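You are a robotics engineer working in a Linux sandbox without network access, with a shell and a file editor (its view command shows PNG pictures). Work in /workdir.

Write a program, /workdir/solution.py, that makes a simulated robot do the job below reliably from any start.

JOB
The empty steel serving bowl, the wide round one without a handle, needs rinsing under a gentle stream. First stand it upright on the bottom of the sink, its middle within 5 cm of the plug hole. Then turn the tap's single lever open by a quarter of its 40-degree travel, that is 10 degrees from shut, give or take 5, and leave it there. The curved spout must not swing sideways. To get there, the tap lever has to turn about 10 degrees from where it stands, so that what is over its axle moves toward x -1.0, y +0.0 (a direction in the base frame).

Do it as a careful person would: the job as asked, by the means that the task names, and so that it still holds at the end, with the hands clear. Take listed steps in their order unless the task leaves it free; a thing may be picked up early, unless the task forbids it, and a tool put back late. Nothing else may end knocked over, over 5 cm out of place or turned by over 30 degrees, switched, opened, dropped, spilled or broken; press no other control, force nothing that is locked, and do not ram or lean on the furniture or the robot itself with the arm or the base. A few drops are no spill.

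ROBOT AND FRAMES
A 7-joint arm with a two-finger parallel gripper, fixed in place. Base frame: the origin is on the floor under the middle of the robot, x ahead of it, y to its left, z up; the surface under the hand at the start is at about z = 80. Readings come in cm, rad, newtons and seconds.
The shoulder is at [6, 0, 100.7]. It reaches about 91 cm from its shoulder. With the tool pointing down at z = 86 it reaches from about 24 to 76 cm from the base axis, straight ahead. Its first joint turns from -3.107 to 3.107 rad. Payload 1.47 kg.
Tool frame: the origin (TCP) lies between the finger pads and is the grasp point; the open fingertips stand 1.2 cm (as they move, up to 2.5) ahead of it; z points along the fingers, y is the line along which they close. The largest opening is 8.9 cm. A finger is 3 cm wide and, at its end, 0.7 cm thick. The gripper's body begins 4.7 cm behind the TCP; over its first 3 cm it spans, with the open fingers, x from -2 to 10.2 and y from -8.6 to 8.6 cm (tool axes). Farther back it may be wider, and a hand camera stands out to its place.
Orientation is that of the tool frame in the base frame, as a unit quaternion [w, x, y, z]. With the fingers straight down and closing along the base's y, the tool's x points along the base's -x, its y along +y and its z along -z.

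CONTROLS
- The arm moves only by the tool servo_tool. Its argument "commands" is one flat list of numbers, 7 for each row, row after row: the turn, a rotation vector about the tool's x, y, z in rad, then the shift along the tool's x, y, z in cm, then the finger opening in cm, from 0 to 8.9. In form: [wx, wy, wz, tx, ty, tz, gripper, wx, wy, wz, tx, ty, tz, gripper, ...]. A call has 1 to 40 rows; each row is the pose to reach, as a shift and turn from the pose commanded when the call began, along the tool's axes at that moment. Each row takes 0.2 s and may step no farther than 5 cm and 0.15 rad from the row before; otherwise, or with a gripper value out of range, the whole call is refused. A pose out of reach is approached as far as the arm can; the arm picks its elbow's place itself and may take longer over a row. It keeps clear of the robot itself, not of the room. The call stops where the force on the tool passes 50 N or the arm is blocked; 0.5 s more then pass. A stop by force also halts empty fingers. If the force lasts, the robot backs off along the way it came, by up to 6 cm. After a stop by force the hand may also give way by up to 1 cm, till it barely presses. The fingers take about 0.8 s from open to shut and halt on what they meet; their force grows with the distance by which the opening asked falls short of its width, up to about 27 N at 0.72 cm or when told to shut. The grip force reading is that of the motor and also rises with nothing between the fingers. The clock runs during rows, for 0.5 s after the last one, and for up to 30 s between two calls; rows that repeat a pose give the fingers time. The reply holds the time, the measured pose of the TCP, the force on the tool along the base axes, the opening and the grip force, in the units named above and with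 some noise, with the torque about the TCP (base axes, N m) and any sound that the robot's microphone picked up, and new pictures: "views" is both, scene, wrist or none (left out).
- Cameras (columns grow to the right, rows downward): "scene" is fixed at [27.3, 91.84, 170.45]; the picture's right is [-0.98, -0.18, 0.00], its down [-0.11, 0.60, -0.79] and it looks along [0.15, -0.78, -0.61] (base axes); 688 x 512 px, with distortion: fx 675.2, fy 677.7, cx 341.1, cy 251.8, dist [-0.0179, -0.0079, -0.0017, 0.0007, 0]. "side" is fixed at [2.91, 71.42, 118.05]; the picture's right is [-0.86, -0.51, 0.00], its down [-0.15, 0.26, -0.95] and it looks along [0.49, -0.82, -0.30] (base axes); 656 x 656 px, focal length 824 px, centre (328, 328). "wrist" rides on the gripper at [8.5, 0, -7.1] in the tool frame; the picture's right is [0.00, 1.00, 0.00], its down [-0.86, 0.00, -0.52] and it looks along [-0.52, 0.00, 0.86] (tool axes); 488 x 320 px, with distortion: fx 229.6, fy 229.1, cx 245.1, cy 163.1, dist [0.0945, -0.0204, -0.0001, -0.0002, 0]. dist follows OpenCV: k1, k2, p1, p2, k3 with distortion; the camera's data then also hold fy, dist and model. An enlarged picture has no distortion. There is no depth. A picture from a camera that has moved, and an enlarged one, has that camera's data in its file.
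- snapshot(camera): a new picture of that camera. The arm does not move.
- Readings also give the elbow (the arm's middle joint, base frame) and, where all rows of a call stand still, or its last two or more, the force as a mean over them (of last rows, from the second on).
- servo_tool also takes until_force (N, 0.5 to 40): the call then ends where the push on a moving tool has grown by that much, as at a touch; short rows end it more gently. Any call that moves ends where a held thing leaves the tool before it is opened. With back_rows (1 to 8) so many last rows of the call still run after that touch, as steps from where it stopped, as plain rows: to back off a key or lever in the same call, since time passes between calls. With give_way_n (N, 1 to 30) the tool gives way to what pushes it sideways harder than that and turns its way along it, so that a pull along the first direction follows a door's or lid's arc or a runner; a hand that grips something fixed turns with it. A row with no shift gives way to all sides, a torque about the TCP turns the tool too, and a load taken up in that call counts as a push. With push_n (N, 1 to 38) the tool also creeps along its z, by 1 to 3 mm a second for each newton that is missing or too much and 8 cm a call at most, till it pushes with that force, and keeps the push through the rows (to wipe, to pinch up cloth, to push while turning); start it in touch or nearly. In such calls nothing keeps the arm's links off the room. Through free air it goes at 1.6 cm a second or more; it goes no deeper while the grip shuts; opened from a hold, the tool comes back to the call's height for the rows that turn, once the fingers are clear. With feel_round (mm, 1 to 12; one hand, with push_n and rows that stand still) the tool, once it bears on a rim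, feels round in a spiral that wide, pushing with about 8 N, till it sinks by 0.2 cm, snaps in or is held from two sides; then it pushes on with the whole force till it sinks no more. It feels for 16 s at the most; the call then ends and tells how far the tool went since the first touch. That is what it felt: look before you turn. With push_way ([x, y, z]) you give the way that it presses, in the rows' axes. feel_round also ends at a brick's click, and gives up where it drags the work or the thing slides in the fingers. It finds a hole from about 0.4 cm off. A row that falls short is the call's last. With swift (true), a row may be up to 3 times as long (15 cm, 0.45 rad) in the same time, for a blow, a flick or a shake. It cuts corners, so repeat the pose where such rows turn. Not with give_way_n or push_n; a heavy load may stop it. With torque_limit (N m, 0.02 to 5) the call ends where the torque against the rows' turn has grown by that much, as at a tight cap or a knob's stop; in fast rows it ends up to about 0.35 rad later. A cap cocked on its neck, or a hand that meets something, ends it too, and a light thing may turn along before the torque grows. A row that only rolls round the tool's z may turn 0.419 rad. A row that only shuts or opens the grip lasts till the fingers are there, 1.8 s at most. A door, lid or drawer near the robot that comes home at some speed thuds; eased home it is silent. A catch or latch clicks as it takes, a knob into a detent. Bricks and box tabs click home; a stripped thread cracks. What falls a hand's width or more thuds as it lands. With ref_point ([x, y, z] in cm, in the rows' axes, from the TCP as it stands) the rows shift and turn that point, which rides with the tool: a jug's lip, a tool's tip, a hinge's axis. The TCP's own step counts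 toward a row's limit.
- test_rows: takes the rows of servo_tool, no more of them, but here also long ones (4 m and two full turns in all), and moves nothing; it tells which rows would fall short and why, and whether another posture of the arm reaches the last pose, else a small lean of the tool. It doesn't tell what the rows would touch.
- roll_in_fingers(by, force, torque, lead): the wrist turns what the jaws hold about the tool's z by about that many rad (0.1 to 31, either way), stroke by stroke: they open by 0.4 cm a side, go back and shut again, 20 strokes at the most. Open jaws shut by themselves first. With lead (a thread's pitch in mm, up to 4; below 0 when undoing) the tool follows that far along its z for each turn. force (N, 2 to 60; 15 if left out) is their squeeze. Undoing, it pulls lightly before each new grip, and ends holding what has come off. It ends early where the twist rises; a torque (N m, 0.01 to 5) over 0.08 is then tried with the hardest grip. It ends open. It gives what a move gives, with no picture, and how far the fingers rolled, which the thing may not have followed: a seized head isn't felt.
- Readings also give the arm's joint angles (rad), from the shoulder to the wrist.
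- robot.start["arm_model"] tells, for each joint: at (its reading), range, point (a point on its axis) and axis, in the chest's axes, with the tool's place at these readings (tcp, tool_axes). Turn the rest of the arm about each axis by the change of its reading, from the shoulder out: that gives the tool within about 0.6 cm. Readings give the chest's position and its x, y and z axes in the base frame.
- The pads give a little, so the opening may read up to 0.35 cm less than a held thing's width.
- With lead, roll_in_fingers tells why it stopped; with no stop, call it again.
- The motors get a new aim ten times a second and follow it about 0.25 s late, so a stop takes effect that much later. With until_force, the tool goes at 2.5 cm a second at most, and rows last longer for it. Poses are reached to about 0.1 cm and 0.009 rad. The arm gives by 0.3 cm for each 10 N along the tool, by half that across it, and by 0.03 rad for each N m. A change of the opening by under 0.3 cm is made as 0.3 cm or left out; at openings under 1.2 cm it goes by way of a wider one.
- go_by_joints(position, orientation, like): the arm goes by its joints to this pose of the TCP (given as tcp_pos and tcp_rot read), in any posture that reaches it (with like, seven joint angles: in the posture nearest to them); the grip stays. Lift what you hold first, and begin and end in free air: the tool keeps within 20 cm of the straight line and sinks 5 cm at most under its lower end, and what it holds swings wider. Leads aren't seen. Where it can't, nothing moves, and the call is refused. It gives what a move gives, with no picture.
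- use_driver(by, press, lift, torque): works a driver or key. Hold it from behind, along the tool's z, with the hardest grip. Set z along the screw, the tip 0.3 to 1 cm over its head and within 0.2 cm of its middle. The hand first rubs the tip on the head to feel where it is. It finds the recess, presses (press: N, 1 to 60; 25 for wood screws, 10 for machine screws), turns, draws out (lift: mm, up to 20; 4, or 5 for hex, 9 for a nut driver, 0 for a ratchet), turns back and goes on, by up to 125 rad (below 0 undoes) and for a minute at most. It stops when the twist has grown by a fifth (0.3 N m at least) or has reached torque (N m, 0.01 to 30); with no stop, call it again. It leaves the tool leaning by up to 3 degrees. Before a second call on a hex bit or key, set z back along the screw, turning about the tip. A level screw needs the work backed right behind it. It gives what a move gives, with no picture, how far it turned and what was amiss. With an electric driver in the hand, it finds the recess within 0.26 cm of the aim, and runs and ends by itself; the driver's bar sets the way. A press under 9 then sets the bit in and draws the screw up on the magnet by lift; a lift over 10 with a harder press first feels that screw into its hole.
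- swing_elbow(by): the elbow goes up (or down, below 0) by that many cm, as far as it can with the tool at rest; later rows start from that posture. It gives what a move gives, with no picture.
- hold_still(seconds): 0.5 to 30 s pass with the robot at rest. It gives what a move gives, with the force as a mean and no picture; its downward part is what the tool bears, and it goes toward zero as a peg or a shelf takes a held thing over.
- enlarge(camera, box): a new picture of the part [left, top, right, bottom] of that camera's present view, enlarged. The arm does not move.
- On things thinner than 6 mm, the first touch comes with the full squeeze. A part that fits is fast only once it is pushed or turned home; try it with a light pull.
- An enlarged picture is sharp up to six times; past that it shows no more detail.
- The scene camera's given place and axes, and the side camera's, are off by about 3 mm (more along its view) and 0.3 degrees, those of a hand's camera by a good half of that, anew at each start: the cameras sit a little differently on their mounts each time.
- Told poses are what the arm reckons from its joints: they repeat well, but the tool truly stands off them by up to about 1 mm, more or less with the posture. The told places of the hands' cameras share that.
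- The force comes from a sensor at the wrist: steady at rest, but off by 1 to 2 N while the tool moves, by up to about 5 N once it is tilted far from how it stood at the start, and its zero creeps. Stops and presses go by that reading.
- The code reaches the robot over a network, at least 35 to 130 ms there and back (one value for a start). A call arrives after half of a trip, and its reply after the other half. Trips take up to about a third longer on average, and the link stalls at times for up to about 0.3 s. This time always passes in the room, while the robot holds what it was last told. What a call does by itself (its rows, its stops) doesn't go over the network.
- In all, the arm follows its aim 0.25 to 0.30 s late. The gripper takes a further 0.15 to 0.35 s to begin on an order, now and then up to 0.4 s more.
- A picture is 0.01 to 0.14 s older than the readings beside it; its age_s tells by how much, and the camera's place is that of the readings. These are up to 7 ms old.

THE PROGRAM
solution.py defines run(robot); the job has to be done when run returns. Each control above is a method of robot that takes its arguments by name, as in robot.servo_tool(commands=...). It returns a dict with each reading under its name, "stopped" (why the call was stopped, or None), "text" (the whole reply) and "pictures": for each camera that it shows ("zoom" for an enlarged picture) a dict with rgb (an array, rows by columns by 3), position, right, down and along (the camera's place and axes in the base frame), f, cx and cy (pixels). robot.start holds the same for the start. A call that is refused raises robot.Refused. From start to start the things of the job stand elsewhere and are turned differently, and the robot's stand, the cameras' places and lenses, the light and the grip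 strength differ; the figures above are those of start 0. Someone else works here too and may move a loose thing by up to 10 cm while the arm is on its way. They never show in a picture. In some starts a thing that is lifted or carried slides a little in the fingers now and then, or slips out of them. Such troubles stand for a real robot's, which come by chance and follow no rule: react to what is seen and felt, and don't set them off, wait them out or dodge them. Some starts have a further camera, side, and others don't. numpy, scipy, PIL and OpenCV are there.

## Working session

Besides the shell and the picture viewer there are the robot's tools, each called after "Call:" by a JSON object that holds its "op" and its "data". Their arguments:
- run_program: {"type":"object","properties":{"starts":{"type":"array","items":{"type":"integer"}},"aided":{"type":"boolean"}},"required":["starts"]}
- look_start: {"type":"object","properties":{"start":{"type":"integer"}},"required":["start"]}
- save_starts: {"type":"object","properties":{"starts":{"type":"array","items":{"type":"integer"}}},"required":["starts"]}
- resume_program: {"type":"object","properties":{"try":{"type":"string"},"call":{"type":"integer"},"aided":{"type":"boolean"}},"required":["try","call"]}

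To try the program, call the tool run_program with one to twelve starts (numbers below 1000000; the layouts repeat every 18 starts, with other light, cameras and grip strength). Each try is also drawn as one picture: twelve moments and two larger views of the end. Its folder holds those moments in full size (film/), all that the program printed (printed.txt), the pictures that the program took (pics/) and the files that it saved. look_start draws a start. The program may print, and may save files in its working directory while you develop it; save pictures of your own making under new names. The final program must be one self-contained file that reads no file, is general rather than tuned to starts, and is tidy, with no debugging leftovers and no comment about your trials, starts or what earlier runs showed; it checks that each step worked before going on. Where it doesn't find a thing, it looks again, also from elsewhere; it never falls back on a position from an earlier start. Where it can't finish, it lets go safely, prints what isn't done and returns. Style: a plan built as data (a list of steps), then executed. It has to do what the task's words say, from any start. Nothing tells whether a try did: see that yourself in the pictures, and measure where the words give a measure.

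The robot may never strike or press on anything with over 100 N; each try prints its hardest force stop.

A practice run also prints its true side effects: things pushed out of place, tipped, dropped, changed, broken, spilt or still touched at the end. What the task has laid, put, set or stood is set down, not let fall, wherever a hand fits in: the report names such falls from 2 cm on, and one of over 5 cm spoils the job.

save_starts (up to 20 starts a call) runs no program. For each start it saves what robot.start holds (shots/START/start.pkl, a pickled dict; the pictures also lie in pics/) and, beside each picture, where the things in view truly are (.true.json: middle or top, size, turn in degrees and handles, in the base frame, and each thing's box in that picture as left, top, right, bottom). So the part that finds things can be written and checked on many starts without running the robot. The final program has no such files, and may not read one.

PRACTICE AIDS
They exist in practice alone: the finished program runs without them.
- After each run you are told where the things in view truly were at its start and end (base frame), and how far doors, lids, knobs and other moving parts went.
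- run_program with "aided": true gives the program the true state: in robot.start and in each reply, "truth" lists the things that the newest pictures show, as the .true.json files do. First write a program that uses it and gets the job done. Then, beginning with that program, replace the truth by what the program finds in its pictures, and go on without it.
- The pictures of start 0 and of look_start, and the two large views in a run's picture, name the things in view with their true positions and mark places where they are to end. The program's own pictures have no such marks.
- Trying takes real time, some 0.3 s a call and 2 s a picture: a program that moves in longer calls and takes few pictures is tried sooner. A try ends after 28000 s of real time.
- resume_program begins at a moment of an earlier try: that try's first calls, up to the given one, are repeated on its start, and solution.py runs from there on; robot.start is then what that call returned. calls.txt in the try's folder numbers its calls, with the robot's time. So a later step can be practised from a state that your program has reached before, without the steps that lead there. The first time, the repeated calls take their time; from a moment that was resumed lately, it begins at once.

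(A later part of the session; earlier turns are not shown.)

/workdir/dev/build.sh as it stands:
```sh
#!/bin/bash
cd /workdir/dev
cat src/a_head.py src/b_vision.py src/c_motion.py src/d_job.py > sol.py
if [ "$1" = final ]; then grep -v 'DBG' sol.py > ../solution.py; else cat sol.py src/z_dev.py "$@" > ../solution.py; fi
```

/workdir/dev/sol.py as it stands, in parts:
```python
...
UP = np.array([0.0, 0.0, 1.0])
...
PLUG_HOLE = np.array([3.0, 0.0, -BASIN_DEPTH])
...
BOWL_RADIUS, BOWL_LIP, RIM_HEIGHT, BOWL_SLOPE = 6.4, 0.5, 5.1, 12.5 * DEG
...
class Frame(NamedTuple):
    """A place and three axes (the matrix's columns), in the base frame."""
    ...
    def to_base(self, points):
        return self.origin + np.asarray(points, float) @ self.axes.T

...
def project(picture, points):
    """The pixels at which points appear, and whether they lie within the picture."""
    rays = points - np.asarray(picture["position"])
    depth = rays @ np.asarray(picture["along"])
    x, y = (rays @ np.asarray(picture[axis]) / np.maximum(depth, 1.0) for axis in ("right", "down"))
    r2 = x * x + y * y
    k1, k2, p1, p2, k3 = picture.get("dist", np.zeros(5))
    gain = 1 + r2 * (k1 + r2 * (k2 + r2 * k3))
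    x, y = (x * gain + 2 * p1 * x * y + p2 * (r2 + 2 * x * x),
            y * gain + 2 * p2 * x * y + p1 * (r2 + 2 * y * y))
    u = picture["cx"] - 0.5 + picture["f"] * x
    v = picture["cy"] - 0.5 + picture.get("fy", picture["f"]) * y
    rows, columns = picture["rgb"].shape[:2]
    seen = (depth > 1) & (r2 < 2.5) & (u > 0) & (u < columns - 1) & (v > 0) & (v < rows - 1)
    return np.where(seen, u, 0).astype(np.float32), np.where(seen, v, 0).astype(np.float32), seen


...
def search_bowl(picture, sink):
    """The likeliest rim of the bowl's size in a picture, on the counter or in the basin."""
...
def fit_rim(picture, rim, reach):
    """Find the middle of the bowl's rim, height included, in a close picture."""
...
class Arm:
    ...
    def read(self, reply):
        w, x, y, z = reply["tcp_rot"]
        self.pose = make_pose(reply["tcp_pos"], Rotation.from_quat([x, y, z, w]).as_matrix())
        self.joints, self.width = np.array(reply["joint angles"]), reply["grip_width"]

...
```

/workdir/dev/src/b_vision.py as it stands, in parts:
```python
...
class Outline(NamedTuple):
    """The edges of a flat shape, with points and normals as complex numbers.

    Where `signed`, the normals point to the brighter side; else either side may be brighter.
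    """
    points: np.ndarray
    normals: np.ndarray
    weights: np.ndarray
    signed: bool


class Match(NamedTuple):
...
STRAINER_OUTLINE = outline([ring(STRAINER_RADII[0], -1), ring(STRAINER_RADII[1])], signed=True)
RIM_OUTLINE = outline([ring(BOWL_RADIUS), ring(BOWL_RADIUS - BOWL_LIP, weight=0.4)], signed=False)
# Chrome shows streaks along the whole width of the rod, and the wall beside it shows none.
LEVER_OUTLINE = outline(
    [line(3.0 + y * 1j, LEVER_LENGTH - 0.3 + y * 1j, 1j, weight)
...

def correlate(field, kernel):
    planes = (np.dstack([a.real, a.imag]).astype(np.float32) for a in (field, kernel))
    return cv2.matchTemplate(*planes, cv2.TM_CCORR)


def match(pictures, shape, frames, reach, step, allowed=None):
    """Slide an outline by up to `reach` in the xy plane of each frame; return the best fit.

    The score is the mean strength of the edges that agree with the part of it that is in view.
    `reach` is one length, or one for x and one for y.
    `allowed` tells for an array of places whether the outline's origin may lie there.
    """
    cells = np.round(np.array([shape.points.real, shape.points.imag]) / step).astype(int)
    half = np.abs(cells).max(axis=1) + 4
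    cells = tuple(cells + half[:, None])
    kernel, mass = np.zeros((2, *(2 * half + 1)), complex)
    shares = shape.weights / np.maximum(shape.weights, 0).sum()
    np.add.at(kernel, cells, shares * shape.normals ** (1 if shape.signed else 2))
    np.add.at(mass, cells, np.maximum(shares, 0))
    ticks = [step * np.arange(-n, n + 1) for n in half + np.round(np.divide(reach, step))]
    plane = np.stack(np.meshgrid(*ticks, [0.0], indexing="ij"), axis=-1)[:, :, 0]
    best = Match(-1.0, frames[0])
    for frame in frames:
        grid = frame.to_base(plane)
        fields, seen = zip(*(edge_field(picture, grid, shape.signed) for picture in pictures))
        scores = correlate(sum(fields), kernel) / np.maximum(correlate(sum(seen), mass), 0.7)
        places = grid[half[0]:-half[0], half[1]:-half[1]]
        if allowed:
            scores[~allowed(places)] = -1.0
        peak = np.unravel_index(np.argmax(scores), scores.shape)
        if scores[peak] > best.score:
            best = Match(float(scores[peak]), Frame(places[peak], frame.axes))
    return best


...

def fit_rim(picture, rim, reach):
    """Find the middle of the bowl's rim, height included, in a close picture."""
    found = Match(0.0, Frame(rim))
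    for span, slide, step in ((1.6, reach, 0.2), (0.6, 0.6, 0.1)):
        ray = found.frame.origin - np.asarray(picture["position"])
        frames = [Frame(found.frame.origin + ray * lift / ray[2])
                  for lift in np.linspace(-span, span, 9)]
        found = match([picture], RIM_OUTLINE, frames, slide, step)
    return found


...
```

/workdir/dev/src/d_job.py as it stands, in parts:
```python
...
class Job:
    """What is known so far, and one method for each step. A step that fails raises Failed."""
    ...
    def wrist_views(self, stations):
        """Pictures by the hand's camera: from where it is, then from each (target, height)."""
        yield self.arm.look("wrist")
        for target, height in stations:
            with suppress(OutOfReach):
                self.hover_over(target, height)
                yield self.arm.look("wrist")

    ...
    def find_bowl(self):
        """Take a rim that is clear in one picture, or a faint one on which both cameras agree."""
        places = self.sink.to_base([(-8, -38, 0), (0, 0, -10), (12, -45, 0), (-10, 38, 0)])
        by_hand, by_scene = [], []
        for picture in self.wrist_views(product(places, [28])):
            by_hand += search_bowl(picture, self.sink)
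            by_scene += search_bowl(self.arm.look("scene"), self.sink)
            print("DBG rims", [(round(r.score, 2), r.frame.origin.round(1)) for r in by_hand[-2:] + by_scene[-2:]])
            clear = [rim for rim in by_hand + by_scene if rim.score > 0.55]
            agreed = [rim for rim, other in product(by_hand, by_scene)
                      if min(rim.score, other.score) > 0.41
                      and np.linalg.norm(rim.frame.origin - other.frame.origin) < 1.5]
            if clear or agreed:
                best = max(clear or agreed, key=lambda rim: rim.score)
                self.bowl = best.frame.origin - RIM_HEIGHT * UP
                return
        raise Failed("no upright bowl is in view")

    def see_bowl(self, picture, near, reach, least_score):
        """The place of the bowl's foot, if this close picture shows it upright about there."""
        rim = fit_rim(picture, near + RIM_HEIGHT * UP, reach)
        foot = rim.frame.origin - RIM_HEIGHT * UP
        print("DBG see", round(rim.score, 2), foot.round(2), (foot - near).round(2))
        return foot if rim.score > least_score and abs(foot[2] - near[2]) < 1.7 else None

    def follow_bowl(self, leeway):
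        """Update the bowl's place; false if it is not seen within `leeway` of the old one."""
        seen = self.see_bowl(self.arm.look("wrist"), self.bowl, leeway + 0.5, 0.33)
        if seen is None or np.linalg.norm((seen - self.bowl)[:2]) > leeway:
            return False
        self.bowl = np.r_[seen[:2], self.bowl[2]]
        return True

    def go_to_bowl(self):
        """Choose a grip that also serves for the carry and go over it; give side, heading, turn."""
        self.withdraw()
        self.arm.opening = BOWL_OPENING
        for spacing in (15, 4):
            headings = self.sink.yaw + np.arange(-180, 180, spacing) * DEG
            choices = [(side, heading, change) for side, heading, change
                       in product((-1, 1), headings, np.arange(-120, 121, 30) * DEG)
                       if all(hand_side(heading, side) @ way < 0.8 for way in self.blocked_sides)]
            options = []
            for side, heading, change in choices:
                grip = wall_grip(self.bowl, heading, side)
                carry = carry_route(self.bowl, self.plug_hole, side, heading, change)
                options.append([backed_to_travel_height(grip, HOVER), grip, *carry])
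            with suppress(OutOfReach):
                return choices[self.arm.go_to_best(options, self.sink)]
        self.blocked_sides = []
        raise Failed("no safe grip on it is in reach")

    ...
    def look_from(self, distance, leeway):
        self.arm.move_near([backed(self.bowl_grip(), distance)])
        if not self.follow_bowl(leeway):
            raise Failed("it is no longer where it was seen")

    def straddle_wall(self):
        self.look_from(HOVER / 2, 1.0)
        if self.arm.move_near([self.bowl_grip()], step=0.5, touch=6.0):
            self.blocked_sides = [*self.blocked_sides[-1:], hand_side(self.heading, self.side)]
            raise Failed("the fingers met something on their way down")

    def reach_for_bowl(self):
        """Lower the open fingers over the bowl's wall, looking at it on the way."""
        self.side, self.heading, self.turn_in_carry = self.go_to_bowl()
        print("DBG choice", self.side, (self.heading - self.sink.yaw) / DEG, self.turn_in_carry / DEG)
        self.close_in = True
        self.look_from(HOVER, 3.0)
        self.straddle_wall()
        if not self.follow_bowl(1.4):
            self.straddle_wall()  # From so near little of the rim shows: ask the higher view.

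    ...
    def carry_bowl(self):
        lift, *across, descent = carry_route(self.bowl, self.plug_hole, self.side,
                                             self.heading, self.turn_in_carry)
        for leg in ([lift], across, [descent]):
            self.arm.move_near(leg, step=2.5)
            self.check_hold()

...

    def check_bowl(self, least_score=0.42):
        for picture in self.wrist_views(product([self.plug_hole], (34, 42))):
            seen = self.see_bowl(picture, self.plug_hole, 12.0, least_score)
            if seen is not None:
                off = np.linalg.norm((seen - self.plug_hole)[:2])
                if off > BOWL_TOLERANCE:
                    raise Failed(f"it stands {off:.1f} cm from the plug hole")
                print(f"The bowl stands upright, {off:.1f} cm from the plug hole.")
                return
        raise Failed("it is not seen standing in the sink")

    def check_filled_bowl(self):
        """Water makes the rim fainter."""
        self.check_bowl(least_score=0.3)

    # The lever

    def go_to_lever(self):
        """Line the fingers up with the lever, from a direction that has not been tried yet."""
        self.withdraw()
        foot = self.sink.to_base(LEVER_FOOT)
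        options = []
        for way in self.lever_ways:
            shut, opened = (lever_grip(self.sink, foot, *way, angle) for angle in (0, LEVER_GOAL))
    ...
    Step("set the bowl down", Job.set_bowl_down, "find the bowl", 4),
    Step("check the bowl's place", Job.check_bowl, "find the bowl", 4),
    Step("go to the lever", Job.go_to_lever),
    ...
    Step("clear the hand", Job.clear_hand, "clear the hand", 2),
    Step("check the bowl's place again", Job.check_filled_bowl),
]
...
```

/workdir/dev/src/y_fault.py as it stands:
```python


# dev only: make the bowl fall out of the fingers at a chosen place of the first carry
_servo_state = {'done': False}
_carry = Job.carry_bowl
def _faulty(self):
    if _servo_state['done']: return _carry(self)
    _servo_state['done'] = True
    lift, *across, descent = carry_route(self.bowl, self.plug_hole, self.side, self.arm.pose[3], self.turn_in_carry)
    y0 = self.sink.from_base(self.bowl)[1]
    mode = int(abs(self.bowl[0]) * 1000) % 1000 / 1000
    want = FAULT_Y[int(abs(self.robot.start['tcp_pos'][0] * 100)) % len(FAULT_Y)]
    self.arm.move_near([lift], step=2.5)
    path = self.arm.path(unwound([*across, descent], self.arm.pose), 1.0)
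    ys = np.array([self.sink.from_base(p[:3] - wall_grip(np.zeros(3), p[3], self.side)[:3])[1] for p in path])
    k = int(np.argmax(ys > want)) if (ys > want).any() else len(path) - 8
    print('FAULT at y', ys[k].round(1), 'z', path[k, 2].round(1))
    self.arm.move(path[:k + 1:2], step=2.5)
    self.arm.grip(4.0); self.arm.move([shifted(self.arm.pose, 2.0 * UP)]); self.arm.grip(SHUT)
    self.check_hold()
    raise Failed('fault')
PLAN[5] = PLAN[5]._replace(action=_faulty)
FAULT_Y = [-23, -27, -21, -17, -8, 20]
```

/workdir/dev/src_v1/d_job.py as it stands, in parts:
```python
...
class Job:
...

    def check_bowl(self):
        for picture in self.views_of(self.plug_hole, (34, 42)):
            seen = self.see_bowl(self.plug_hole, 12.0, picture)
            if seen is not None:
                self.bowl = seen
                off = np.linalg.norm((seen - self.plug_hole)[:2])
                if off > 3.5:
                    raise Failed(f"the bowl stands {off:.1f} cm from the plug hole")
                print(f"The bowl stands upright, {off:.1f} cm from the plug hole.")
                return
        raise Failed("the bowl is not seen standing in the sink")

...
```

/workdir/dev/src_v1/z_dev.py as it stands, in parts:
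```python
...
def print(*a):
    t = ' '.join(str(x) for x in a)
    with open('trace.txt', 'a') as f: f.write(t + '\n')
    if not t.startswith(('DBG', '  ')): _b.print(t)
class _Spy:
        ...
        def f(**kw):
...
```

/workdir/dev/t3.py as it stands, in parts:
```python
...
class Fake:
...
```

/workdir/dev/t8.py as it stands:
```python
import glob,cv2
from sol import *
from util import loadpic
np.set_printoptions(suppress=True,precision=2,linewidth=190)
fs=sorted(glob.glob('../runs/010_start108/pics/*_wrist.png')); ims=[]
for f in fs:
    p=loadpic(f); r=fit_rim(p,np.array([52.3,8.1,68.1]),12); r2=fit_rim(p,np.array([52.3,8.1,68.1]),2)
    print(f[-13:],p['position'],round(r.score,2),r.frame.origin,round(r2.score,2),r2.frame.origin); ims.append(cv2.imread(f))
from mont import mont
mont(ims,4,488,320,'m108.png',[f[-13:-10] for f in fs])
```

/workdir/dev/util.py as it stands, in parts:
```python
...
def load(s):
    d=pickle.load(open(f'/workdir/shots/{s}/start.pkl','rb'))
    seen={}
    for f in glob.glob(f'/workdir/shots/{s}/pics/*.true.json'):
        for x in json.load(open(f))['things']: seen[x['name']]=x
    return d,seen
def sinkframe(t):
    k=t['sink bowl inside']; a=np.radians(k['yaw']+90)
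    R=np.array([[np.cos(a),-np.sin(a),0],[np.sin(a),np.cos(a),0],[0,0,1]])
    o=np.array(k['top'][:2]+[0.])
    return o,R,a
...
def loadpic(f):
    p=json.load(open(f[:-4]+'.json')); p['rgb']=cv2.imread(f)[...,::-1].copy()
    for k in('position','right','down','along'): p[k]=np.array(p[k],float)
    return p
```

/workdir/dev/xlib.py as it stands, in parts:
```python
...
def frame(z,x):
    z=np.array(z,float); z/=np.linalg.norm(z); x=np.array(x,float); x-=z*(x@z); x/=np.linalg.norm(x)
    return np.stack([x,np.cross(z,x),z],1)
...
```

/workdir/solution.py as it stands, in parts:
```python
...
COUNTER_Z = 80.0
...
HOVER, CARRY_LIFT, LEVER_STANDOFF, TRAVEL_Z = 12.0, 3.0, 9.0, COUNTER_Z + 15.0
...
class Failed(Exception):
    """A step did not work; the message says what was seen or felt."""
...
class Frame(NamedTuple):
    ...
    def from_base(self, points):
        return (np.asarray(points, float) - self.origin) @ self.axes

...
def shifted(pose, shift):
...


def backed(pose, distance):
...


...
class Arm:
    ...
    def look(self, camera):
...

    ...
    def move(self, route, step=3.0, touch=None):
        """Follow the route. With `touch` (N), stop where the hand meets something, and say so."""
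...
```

View /workdir/dev/m108.png

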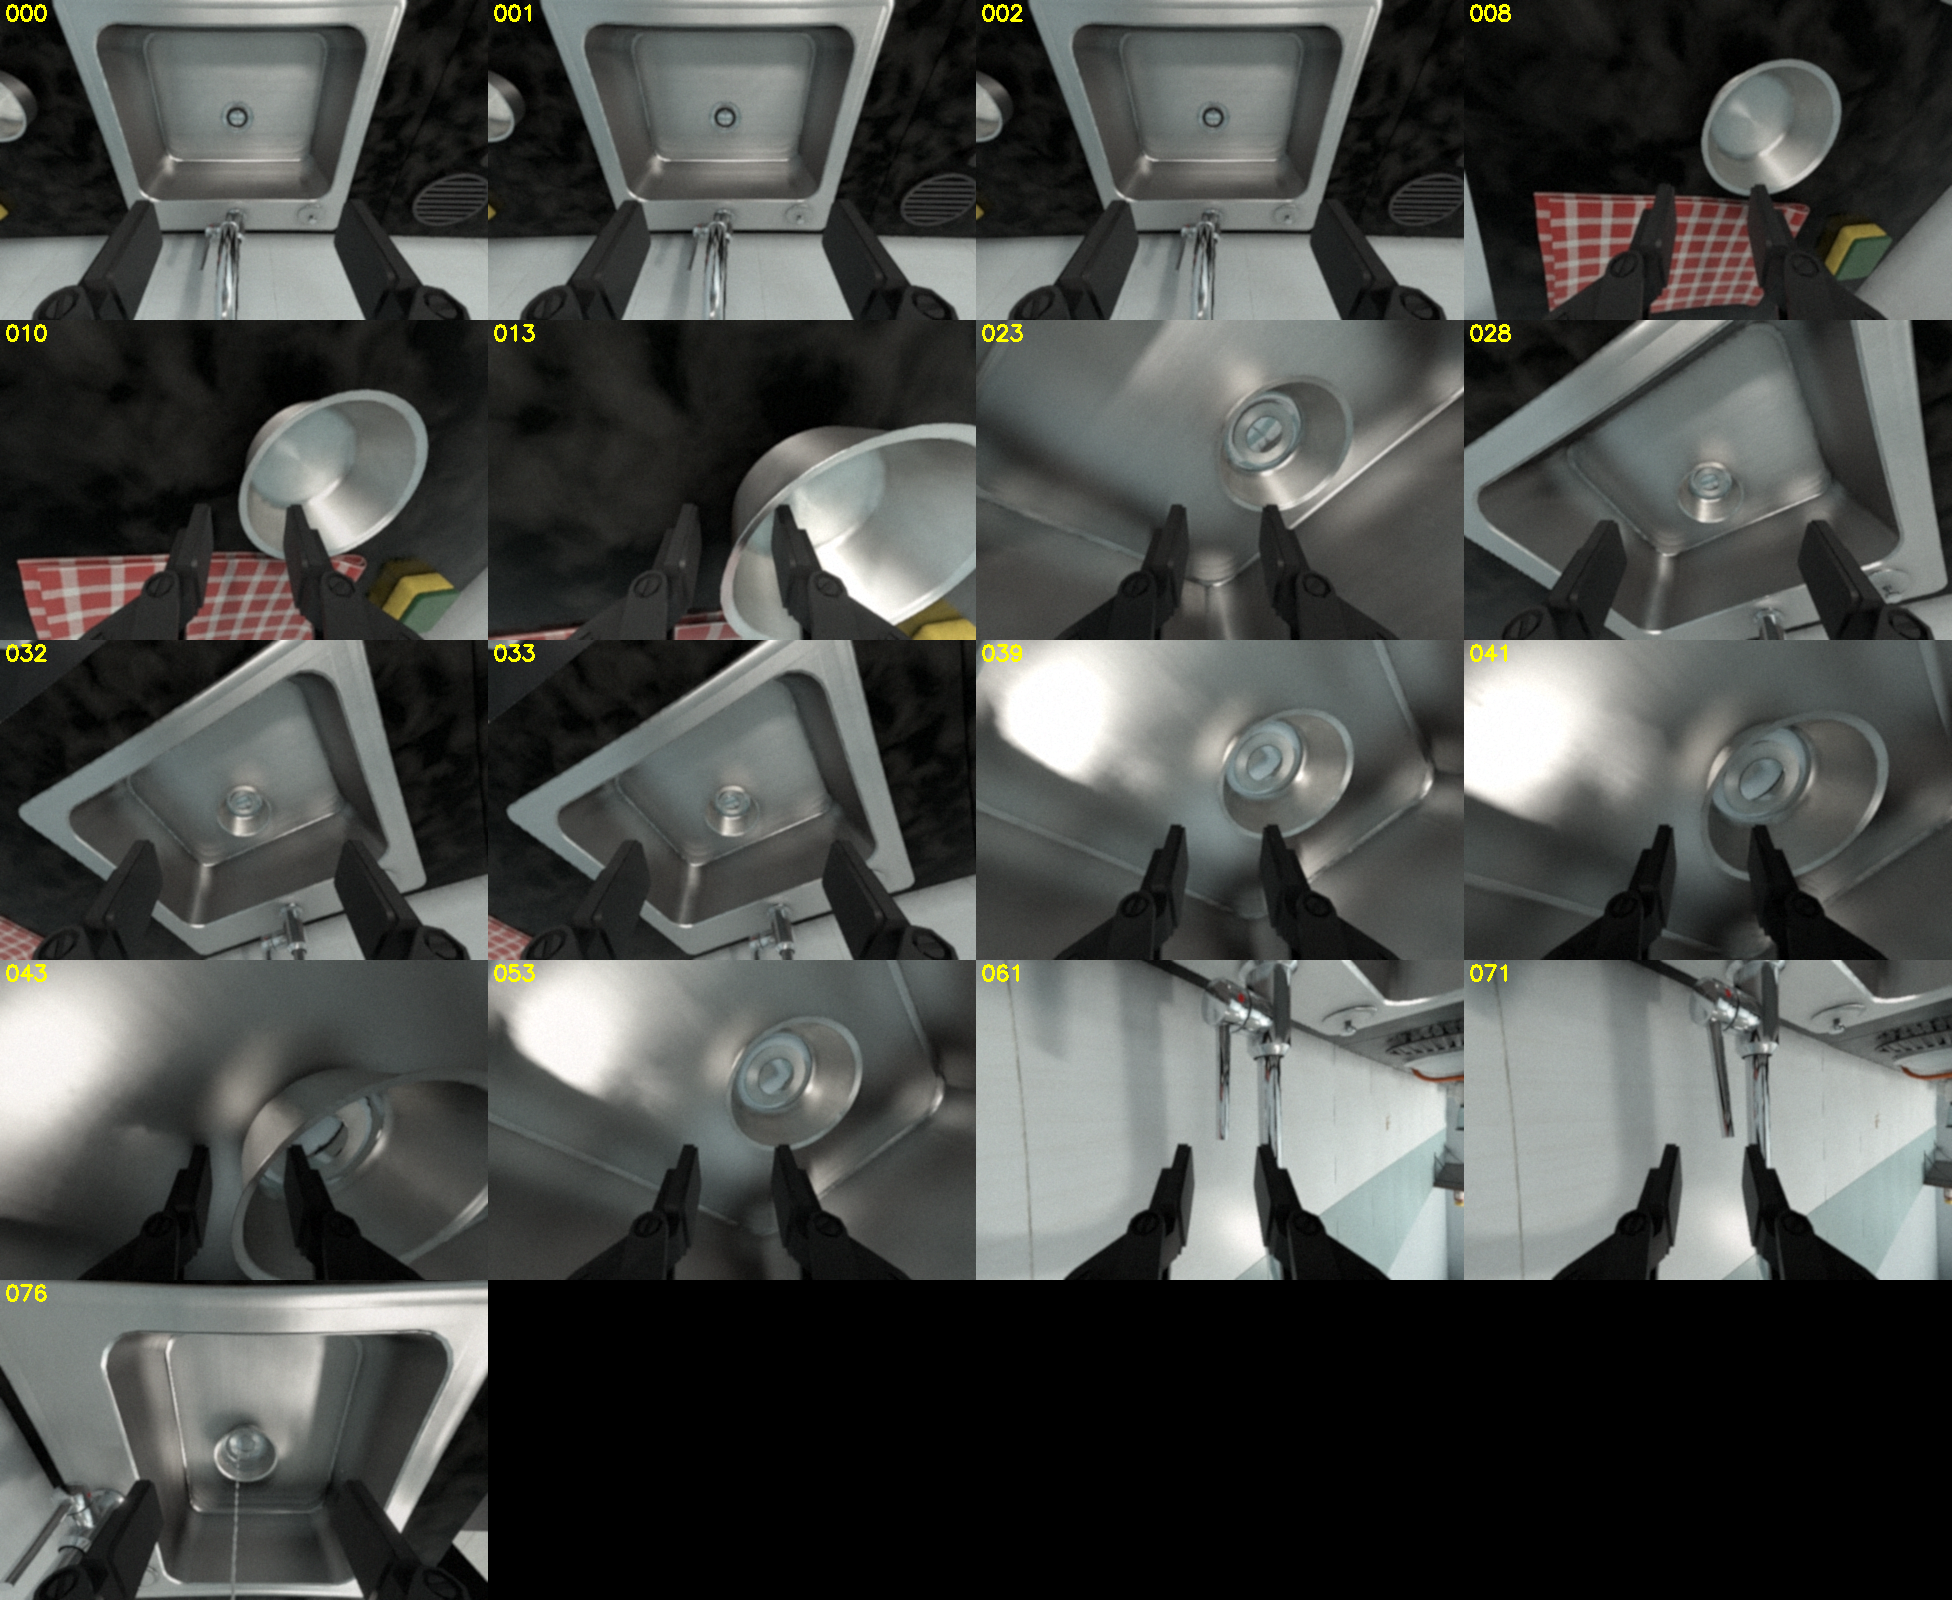

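```bash
cd /workdir/dev && cat > mkset.py <<'E'
import glob,pickle,numpy as np
from util import sinkframe,loadpic
from sol import *
D=[]
for d in sorted(glob.glob('/workdir/runs/00[5-9]_*')):
    L=pickle.load(open(d+'/log.pkl','rb')); T={}
    for n,k,r in L:
        for t in r.get('truth',[]): T.setdefault(t['name'],t)
    o,R,a=sinkframe(T); S=Frame(o+[0,0,80],R); bowl=T['steel serving bowl']; op=9; lost=False
    for n,k,r in L:
        if n=='servo_tool': op=k['commands'][-1]
        if n=='snapshot':
            b=[t for t in r.get('truth',[]) if t['name'].endswith('serving bowl')]
            if b: bowl=b[0]
            if op==0: continue
            p=r['pictures'][k['camera']]; p={x:p[x] for x in p if x!='log'}
            D.append(dict(run=d[-11:],cam=k['camera'],pic=p,S=(S.origin,S.axes),bowl=np.array(bowl['centre']),tilt=bowl.get('tilt',0),known=bool(b)))
S=Frame(np.array([49.3,8.1,80]))
for n in (23,28,32,39,41,43,53,76):
    D.append(dict(run='108_%d'%n,cam='wrist',pic=loadpic('../runs/010_start108/pics/%03d_wrist.png'%n),S=(S.origin,S.axes),bowl=np.array([52.3,8.2,65.7]),tilt=0,known=True))
pickle.dump(D,open('set.pkl','wb')); print(len(D))
E
python3 mkset.py; cat > t9.py <<'E'
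import pickle,sys,sol
from sol import *
np.set_printoptions(suppress=True,precision=2,linewidth=190)
D=pickle.load(open('set.pkl','rb'))
def mk(k,hp):
    def edge_field(picture, grid, signed):
        if "log" not in picture:
            picture["log"] = np.log(picture["rgb"].mean(axis=2, dtype=np.float32) + 20)
        u, v, seen = project(picture, grid)
        level = cv2.GaussianBlur(cv2.remap(picture["log"], u, v, cv2.INTER_LINEAR), (5, 5), 0.8)
        if hp: level = level - cv2.GaussianBlur(level,(0,0),hp)
        seen = cv2.erode(seen.astype(np.float32), np.ones((7, 7), np.uint8))
        ax, ay = np.gradient(level); slope = ax + 1j * ay; st = np.abs(slope) + 1e-6
        return seen * (slope / st) ** (1 if signed else 2) * st / (st + k), seen
    return edge_field
for arg in sys.argv[1:]:
    k,hp=map(float,arg.split(',')); sol.edge_field=mk(k,hp); P=[];N=[];N2=[];E=[]
    for x in D:
        if x['cam']!='wrist': continue
        S=Frame(*x['S']); rim=S.to_base(PLUG_HOLE)+RIM_HEIGHT*UP; p=x['pic']
        u,v,seen=project(p,rim[None])
        if not seen[0] or abs(u[0]-244)>170 or v[0]<40 or v[0]>260 or p['position'][2]<78: continue
        if x['known'] and x['tilt']<5 and np.linalg.norm(x['bowl']-rim+[0,0,2.4])<1.5:
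            r=fit_rim(p,rim,12); P.append(r.score); E.append(np.linalg.norm((r.frame.origin-x['bowl'])[:2]))
        elif np.linalg.norm((x['bowl']-rim)[:2])>8 and x['known']:
            N.append(fit_rim(p,rim,3.5).score)
            if x['bowl'][2]>80: N2.append(fit_rim(p,rim,12).score)
    print(arg,'pos',len(P),np.sort(P)[:10],'med %.2f'%np.median(P),'err',np.sort(E)[-3:],'| neg',len(N),np.sort(N)[-5:],'neg12',np.sort(N2)[-4:],flush=True)
E
export OMP_NUM_THREADS=1 OPENBLAS_NUM_THREADS=1
(python3 t9.py 0.04,0 0.02,0 0.01,0 > o1.txt & python3 t9.py 0.005,0 0.01,3 0.005,3 > o2.txt; wait); cat o1.txt o2.txt
```

```text
950
0.04,0 pos 95 [0.24 0.28 0.34 0.35 0.38 0.38 0.41 0.41 0.43 0.45] med 0.58 err [0.55 0.76 1.  ] | neg 188 [0.19 0.2  0.21 0.23 0.24] neg12 [0.24 0.25 0.26 0.27]
0.02,0 pos 95 [0.32 0.38 0.43 0.45 0.46 0.47 0.5  0.52 0.54 0.55] med 0.69 err [0.59 0.76 1.  ] | neg 188 [0.25 0.25 0.26 0.28 0.29] neg12 [0.31 0.32 0.32 0.36]
0.01,0 pos 95 [0.4  0.47 0.51 0.52 0.54 0.55 0.57 0.6  0.62 0.63] med 0.76 err [0.76 0.95 1.43] | neg 188 [0.31 0.31 0.31 0.33 0.35] neg12 [0.38 0.38 0.4  0.44]
0.005,0 pos 95 [0.47 0.53 0.58 0.59 0.6  0.6  0.61 0.65 0.66 0.68] med 0.80 err [0.76 0.95 1.43] | neg 188 [0.35 0.35 0.36 0.39 0.39] neg12 [0.42 0.44 0.47 0.5 ]
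0.01,3 pos 95 [0.32 0.43 0.5  0.51 0.51 0.51 0.54 0.54 0.57 0.57] med 0.71 err [1.41 1.42 1.48] | neg 188 [0.25 0.25 0.25 0.26 0.27] neg12 [0.27 0.28 0.28 0.28]
0.005,3 pos 95 [0.41 0.53 0.58 0.58 0.59 0.6  0.61 0.61 0.61 0.63] med 0.77 err [1.41 1.42 1.48] | neg 188 [0.28 0.29 0.29 0.31 0.31] neg12 [0.31 0.31 0.31 0.31]
```

```bash
cd /workdir/dev && cat > t10.py <<'E'
import pickle,sys,sol
from sol import *
exec(open('t9.py').read().split('for arg')[0])
def q(v,lo=True,n=6): v=np.sort(v); return v[:n] if lo else v[-n:]
for arg in sys.argv[1:]:
    k,hp=map(float,arg.split(',')); sol.edge_field=mk(k,hp); R={}
    add=lambda key,v:R.setdefault(key,[]).append(v)
    rng=np.random.default_rng(0)
    for x in D:
        S=Frame(*x['S']); p=x['pic']; b=x['bowl']; rim=b+[0,0,2.4]; where='counter' if b[2]>80 else 'basin'
        if not x['known'] or x['tilt']>5 or not (abs(b[2]-82.7)<.5 or abs(b[2]-65.7)<.3): continue
        h=p['position'][2]-rim[2]; dist=np.linalg.norm(p['position']-rim)
        if x['cam']=='wrist' and dist<24:
            u,v,seen=project(p,rim[None])
            if not seen[0] and h>8: continue
            stage='low' if h<8 else 'mid' if h<14 else 'hov'
            r=fit_rim(p,rim+np.r_[rng.normal(0,.3,2),0],1.5); add((where,stage,'pos'),r.score); add((where,stage,'err'),np.linalg.norm((r.frame.origin-rim)[:2]))
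            for _ in range(2):
                a=rng.uniform(0,6.3); near=rim+rng.uniform(4,8)*np.array([np.cos(a),np.sin(a),0]); r=fit_rim(p,near,1.5)
                if np.linalg.norm((r.frame.origin-near)[:2])<1.4: add((where,stage,'neg'),r.score)
        if x['cam']=='scene' or rng.random()<.3:
            for r in search_bowl(p,S):
                e=np.linalg.norm(r.frame.origin-rim); w2='counter' if r.frame.origin[2]>80 else 'basin'
                if e<2: add((w2,x['cam'],'pos'),r.score)
                else: add((w2,x['cam'],'neg'),r.score)
    print('==',arg)
    for key in sorted(R): print(key,len(R[key]),q(R[key],key[2]=='pos'),'med %.2f'%np.median(R[key]),flush=True)
E
export OMP_NUM_THREADS=1 OPENBLAS_NUM_THREADS=1
(python3 t10.py 0.04,0 > o1.txt & python3 t10.py 0.005,3 > o2.txt; wait); cat o1.txt o2.txt
```

```text
== 0.04,0
('basin', 'hov', 'err') 74 [0.43 0.44 0.45 0.46 0.49 0.53] med 0.21
('basin', 'hov', 'neg') 22 [0.16 0.17 0.21 0.23 0.24 0.24] med 0.14
('basin', 'hov', 'pos') 74 [0.38 0.41 0.43 0.43 0.44 0.44] med 0.61
('basin', 'low', 'err') 30 [4.91 4.98 4.99 5.04 5.45 5.56] med 0.61
('basin', 'low', 'neg') 5 [0.04 0.1  0.1  0.13 0.15] med 0.10
('basin', 'low', 'pos') 30 [0.2  0.23 0.23 0.23 0.24 0.24] med 0.30
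('basin', 'mid', 'err') 38 [0.44 0.44 0.45 0.45 0.48 0.49] med 0.19
('basin', 'mid', 'neg') 8 [0.11 0.12 0.15 0.15 0.16 0.17] med 0.13
('basin', 'mid', 'pos') 38 [0.41 0.42 0.44 0.44 0.45 0.45] med 0.50
('basin', 'scene', 'neg') 109 [0.38 0.38 0.38 0.38 0.39 0.43] med 0.23
('basin', 'scene', 'pos') 47 [0.25 0.25 0.28 0.34 0.41 0.43] med 0.46
('basin', 'wrist', 'neg') 139 [0.36 0.37 0.39 0.43 0.44 0.44] med 0.20
('basin', 'wrist', 'pos') 70 [0.   0.23 0.24 0.28 0.3  0.31] med 0.55
('counter', 'hov', 'err') 81 [0.45 0.46 0.5  0.52 0.56 0.58] med 0.22
('counter', 'hov', 'neg') 33 [0.15 0.17 0.18 0.21 0.22 0.22] med 0.12
('counter', 'hov', 'pos') 81 [0.55 0.55 0.55 0.57 0.61 0.62] med 0.71
('counter', 'low', 'err') 54 [0.58 0.61 0.72 0.75 0.85 1.13] med 0.20
('counter', 'low', 'neg') 11 [0.15 0.16 0.18 0.19 0.2  0.3 ] med 0.15
('counter', 'low', 'pos') 54 [0.27 0.28 0.36 0.37 0.37 0.38] med 0.44
('counter', 'mid', 'err') 69 [0.63 0.7  0.93 0.97 1.27 2.52] med 0.25
('counter', 'mid', 'neg') 19 [0.14 0.14 0.15 0.18 0.18 0.21] med 0.11
('counter', 'mid', 'pos') 69 [0.48 0.49 0.5  0.52 0.52 0.52] med 0.60
('counter', 'scene', 'neg') 56 [0.43 0.44 0.44 0.44 0.44 0.45] med 0.36
('counter', 'scene', 'pos') 100 [0.37 0.48 0.5  0.51 0.58 0.59] med 0.71
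('counter', 'wrist', 'neg') 126 [0.4  0.41 0.41 0.43 0.44 0.44] med 0.21
('counter', 'wrist', 'pos') 83 [0.21 0.23 0.25 0.28 0.3  0.31] med 0.63
== 0.005,3
('basin', 'hov', 'err') 74 [0.65 0.65 0.67 0.76 0.82 1.2 ] med 0.25
('basin', 'hov', 'neg') 17 [0.16 0.16 0.2  0.21 0.21 0.3 ] med 0.13
('basin', 'hov', 'pos') 74 [0.56 0.58 0.58 0.59 0.59 0.59] med 0.77
('basin', 'low', 'err') 30 [1.12 1.16 1.17 1.72 1.89 2.01] med 0.76
('basin', 'low', 'neg') 12 [0.15 0.17 0.18 0.2  0.21 0.24] med 0.14
('basin', 'low', 'pos') 30 [0.28 0.28 0.29 0.3  0.31 0.31] med 0.40
('basin', 'mid', 'err') 38 [0.47 0.48 0.49 0.55 0.64 0.72] med 0.19
('basin', 'mid', 'neg') 10 [0.14 0.16 0.17 0.19 0.23 0.25] med 0.15
('basin', 'mid', 'pos') 38 [0.56 0.56 0.57 0.57 0.58 0.59] med 0.63
('basin', 'scene', 'neg') 109 [0.5  0.5  0.5  0.5  0.53 0.55] med 0.31
('basin', 'scene', 'pos') 47 [0.35 0.37 0.41 0.5  0.51 0.51] med 0.63
('basin', 'wrist', 'neg') 134 [0.42 0.43 0.44 0.45 0.48 0.54] med 0.29
('basin', 'wrist', 'pos') 75 [0.   0.   0.26 0.29 0.3  0.31] med 0.66
('counter', 'hov', 'err') 81 [0.5  0.51 0.54 0.55 0.56 0.75] med 0.26
('counter', 'hov', 'neg') 18 [0.21 0.22 0.22 0.24 0.25 0.28] med 0.16
('counter', 'hov', 'pos') 81 [0.64 0.66 0.71 0.74 0.74 0.75] med 0.84
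('counter', 'low', 'err') 54 [0.87 0.88 0.92 0.92 1.02 1.03] med 0.43
('counter', 'low', 'neg') 12 [0.18 0.21 0.23 0.27 0.29 0.31] med 0.17
('counter', 'low', 'pos') 54 [0.41 0.43 0.45 0.45 0.46 0.46] med 0.51
('counter', 'mid', 'err') 69 [0.63 0.75 0.86 0.93 1.17 2.37] med 0.25
('counter', 'mid', 'neg') 16 [0.18 0.2  0.2  0.2  0.24 0.29] med 0.15
('counter', 'mid', 'pos') 69 [0.55 0.58 0.61 0.63 0.63 0.64] med 0.72
('counter', 'scene', 'neg') 57 [0.55 0.55 0.56 0.58 0.58 0.61] med 0.44
('counter', 'scene', 'pos') 99 [0.58 0.58 0.59 0.68 0.7  0.71] med 0.82
('counter', 'wrist', 'neg') 134 [0.52 0.52 0.54 0.56 0.57 0.58] med 0.28
('counter', 'wrist', 'pos') 75 [0.25 0.32 0.32 0.32 0.34 0.36] med 0.73
```

```bash
cd /workdir/dev && cp ../solution.py final_v1.py && python3 - <<'E'
p='src/b_vision.py'; s=open(p).read()
s=s.replace('''    Where `signed`, the normals point to the brighter side; else either side may be brighter.
    """''','''    Where `signed`, the normals point to the brighter side; else either side may be brighter.
    Where `faint`, weak edges count in full and smooth shading does not count.
    """''')
s=s.replace("    signed: bool\n","    signed: bool\n    faint: bool = False\n")
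s=s.replace("weight=0.4)], signed=False)\n","weight=0.4)], signed=False)\nNEAR_RIM_OUTLINE = RIM_OUTLINE._replace(faint=True)\n")
old=s[s.index("def edge_field"):s.index("def correlate")]
new='''def edge_field(picture, grid, shape):
    """The picture's edges on a grid of points, as complex numbers that saturate at length 1."""
    if "log" not in picture:
        picture["log"] = np.log(picture["rgb"].mean(axis=2, dtype=np.float32) + 20)
    u, v, seen = project(picture, grid)
    level = cv2.GaussianBlur(cv2.remap(picture["log"], u, v, cv2.INTER_LINEAR), (5, 5), 0.8)
    if shape.faint:
        level -= cv2.GaussianBlur(level, (0, 0), 3.0)
    seen = cv2.erode(seen.astype(np.float32), np.ones((7, 7), np.uint8))
    along_x, along_y = np.gradient(level)
    slope = along_x + 1j * along_y
    strength = np.abs(slope) + 1e-6
    length = strength / (strength + (0.005 if shape.faint else 0.04))
    return seen * length * (slope / strength) ** (1 if shape.signed else 2), seen


'''
s=s.replace(old,new)
s=s.replace("edge_field(picture, grid, shape.signed) for","edge_field(picture, grid, shape) for")
s=s.replace("found = match([picture], RIM_OUTLINE, frames, slide, step)","found = match([picture], NEAR_RIM_OUTLINE, frames, slide, step)")
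s=s.replace('''def fit_rim(''','''def agreed(rims, others, least_score):
    """Those rims that one of the others confirms."""
    return [rim for rim, other in product(rims, others) if min(rim.score, other.score) > least_score
            and np.linalg.norm(rim.frame.origin - other.frame.origin) < 1.5]


def fit_rim(''')
open(p,'w').write(s)

p='src/d_job.py'; s=open(p).read()
old=s[s.index("            clear = [rim for rim"):s.index("    def go_to_bowl")]
new='''            clear = [rim for rim in by_hand + by_scene if rim.score > 0.55]
            rims = clear or agreed(by_hand, by_scene, 0.41)
            if rims:
                break
        else:
            # Steel on steel is fainter still, and a closer look in the basin does no harm.
            rims = [rim for rim in agreed(by_hand, by_scene, 0.2) if rim.frame.origin[2] < COUNTER_Z]
        if not rims:
            raise Failed("no upright bowl is in view")
        self.bowl = max(rims, key=lambda rim: rim.score).frame.origin - RIM_HEIGHT * UP

    def see_bowl(self, picture, near, leeway):
        """The place of the bowl's foot, if this close picture shows it upright about there."""
        rim = fit_rim(picture, near + RIM_HEIGHT * UP, leeway + 0.5)
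        shift = rim.frame.origin - RIM_HEIGHT * UP - near
        print("DBG see", round(rim.score, 2), (near + shift).round(2), shift.round(2))
        if rim.score > 0.37 and abs(shift[2]) < 1.9 and np.linalg.norm(shift[:2]) < leeway:
            return near + shift * [1, 1, 0]
        return None

'''
s=s.replace(old,new)
s=s.replace('''        if not self.follow_bowl(leeway):
            raise Failed("it is no longer where it was seen")
''','''        seen = self.see_bowl(self.arm.look("wrist"), self.bowl, leeway)
        if seen is None:
            raise Failed("it is no longer where it was seen")
        self.bowl = seen
''')
s=s.replace("self.look_from(HOVER / 2, 1.0)","self.look_from(HOVER / 2, 1.3)")
s=s.replace("if not self.follow_bowl(1.4):",'if self.see_bowl(self.arm.look("wrist"), self.bowl, 1.5) is None:')
s=s.replace("def check_bowl(self, least_score=0.42):","def check_bowl(self):")
s=s.replace("self.see_bowl(picture, self.plug_hole, 12.0, least_score)","self.see_bowl(picture, self.plug_hole, 12.0)")
s=s.replace("product([self.plug_hole], (34, 42))","product([self.plug_hole], (26, 34))")
old=s[s.index("    def check_filled_bowl"):s.index("    # The lever")]
s=s.replace(old,"").replace("Job.check_filled_bowl","Job.check_bowl")
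s=s.replace('''            rims = [rim for rim in agreed(by_hand, by_scene, 0.2) if rim.frame.origin[2] < COUNTER_Z]
''','''            sunken = [rim for rim in by_hand if rim.frame.origin[2] < COUNTER_Z]
            rims = agreed(sunken, by_scene, 0.2)
''')
open(p,'w').write(s)
E
./build.sh; python3 t8.py | cut -c1-90; cat > t11.py <<'E'
# can the check's second and third views be reached after setting down, in all layouts?
from t3 import *
sol.print=lambda *a:None
for s in range(18):
    d,t=load(s); o,R,a=sinkframe(t); S=Frame(o+[0,0,80],R); f=Fake(d,S); j=Job(f); j.sink=S; j.plug_hole=S.to_base(PLUG_HOLE)
    j.bowl=np.array(t['steel serving bowl']['centre'])*[1,1,0]+[0,0,80]; j.see_bowl=lambda p,near,*a:near
    j.reach_for_bowl(); j.carry_bowl(); j.arm.move([shifted(j.arm.pose,-3*UP)]); j.arm.move([backed(j.arm.pose,HOVER)]); f.mingap=99
    print(s,[S.from_base(j.arm.pose[:3]).round().tolist() for _ in j.wrist_views(product([j.plug_hole],(26,34)))],'gap %.1f'%f.mingap)
E
python3 t11.py
```

```text
000_wrist.png [ 29.97  10.38 124.35] 0.12 [53.17 10.92 68.2 ] 0.12 [52.61 10.47 70.3 ]
001_wrist.png [ 29.97  10.39 124.35] 0.19 [56.49 -3.22 69.5 ] 0.14 [52.88  6.59 70.15]
002_wrist.png [ 29.97  10.39 124.35] 0.16 [50.45  6.18 69.75] 0.16 [50.45  6.18 69.75]
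008_wrist.png [ 31.51 -26.8  102.19] 0.0 [40.84 -2.45 65.9 ] 0.0 [51.01  7.72 65.9 ]
010_wrist.png [ 32.51 -26.69  96.23] 0.0 [41.01 -2.02 65.9 ] 0.0 [51.21  8.18 65.9 ]
013_wrist.png [ 33.95 -26.35  90.46] 0.0 [41.2  -1.41 65.9 ] 0.0 [51.46  8.84 65.9 ]
023_wrist.png [39.38  7.39 85.32] 0.61 [52.83  8.12 67.65] 0.61 [52.83  8.12 67.65]
028_wrist.png [ 31.09  20.63 104.01] 0.53 [52.64  7.96 67.7 ] 0.53 [52.64  7.96 67.7 ]
032_wrist.png [ 26.68  22.71 112.07] 0.41 [52.21  8.05 68.25] 0.41 [52.21  8.05 68.25]
033_wrist.png [ 26.67  22.74 112.04] 0.4 [52.4  8.  68.1] 0.4 [52.4  8.  68.1]
039_wrist.png [52.18 21.67 85.11] 0.69 [52.5   7.92 68.  ] 0.69 [52.5   7.92 68.  ]
041_wrist.png [52.6  19.94 79.27] 0.6 [52.59  7.84 67.85] 0.6 [52.59  7.84 67.85]
043_wrist.png [53.51 19.12 73.46] 0.46 [52.38  6.99 67.2 ] 0.46 [52.38  6.99 67.2 ]
053_wrist.png [51.62 21.31 85.51] 0.68 [52.74  7.9  67.05] 0.68 [52.74  7.9  67.05]
061_wrist.png [ 59.53 -10.88  93.34] 0.0 [38.8  -3.11 65.9 ] 0.0 [49.03  7.11 65.9 ]
071_wrist.png [ 59.5  -10.87  93.32] 0.0 [38.8  -3.11 65.9 ] 0.0 [49.03  7.11 65.9 ]
076_wrist.png [ 52.56 -17.92 105.93] 0.61 [52.29  9.19 67.1 ] 0.61 [52.29  9.19 67.1 ]
0 [[-1.0, -7.0, -2.0], [-7.0, 6.0, 9.0], [-5.0, 14.0, 17.0]] gap 3.8
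1 [[-1.0, -7.0, -2.0], [-7.0, 6.0, 9.0], [-11.0, 8.0, 17.0]] gap 3.8
2 [[-1.0, -7.0, -2.0], [-7.0, 6.0, 9.0], [-11.0, 8.0, 17.0]] gap 3.8
3 [[-1.0, -7.0, -2.0], [-5.0, 8.0, 9.0], [-8.0, 11.0, 17.0]] gap 3.6
4 [[-1.0, -7.0, -2.0], [-7.0, 6.0, 9.0], [-11.0, 8.0, 17.0]] gap 3.7
5 [[-1.0, -7.0, -2.0], [-7.0, 6.0, 9.0], [-5.0, 14.0, 17.0]] gap 3.8
6 [[-1.0, -7.0, -2.0], [-7.0, 6.0, 9.0], [-11.0, 8.0, 17.0]] gap 3.8
7 [[-1.0, -7.0, -2.0], [-5.0, -8.0, 9.0], [-8.0, -11.0, 17.0]] gap 3.6
8 [[-1.0, -7.0, -2.0], [-5.0, 8.0, 9.0], [-8.0, 11.0, 17.0]] gap 3.6
9 [[-1.0, -7.0, -2.0], [-7.0, 6.0, 9.0], [-11.0, 8.0, 17.0]] gap 3.8
10 [[-1.0, -7.0, -2.0], [-8.0, 0.0, 9.0], [-11.0, 8.0, 17.0]] gap 4.0
11 [[-4.0, 4.0, -2.0], [-8.0, 3.0, 9.0], [-8.0, 11.0, 17.0]] gap 4.0
12 [[-1.0, -7.0, -2.0], [-8.0, 0.0, 9.0], [-11.0, 8.0, 17.0]] gap 4.0
13 [[-1.0, -7.0, -2.0], [-7.0, 6.0, 9.0], [-11.0, 8.0, 17.0]] gap 3.8
14 [[-1.0, -7.0, -2.0], [-8.0, 0.0, 9.0], [-11.0, 8.0, 17.0]] gap 4.0
15 [[-1.0, -7.0, -2.0], [-7.0, 6.0, 9.0], [-11.0, 8.0, 17.0]] gap 3.8
16 [[-1.0, -7.0, -2.0], [-7.0, 6.0, 9.0], [-11.0, 8.0, 17.0]] gap 3.8
17 [[-1.0, -7.0, -2.0], [-7.0, 6.0, 9.0], [-11.0, 8.0, 17.0]] gap 3.8
```

```bash
cd /workdir/dev && sed -i 's/product(\[self.plug_hole\], (26, 34))/product([self.plug_hole], (34, 42))/' src/d_job.py && sed -i 's/^FAULT_Y = .*/FAULT_Y = [-16, -27, -12, -17, -8, 20]/' src/y_fault.py && ./build.sh src/y_fault.py
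```

```text
(no output)
```

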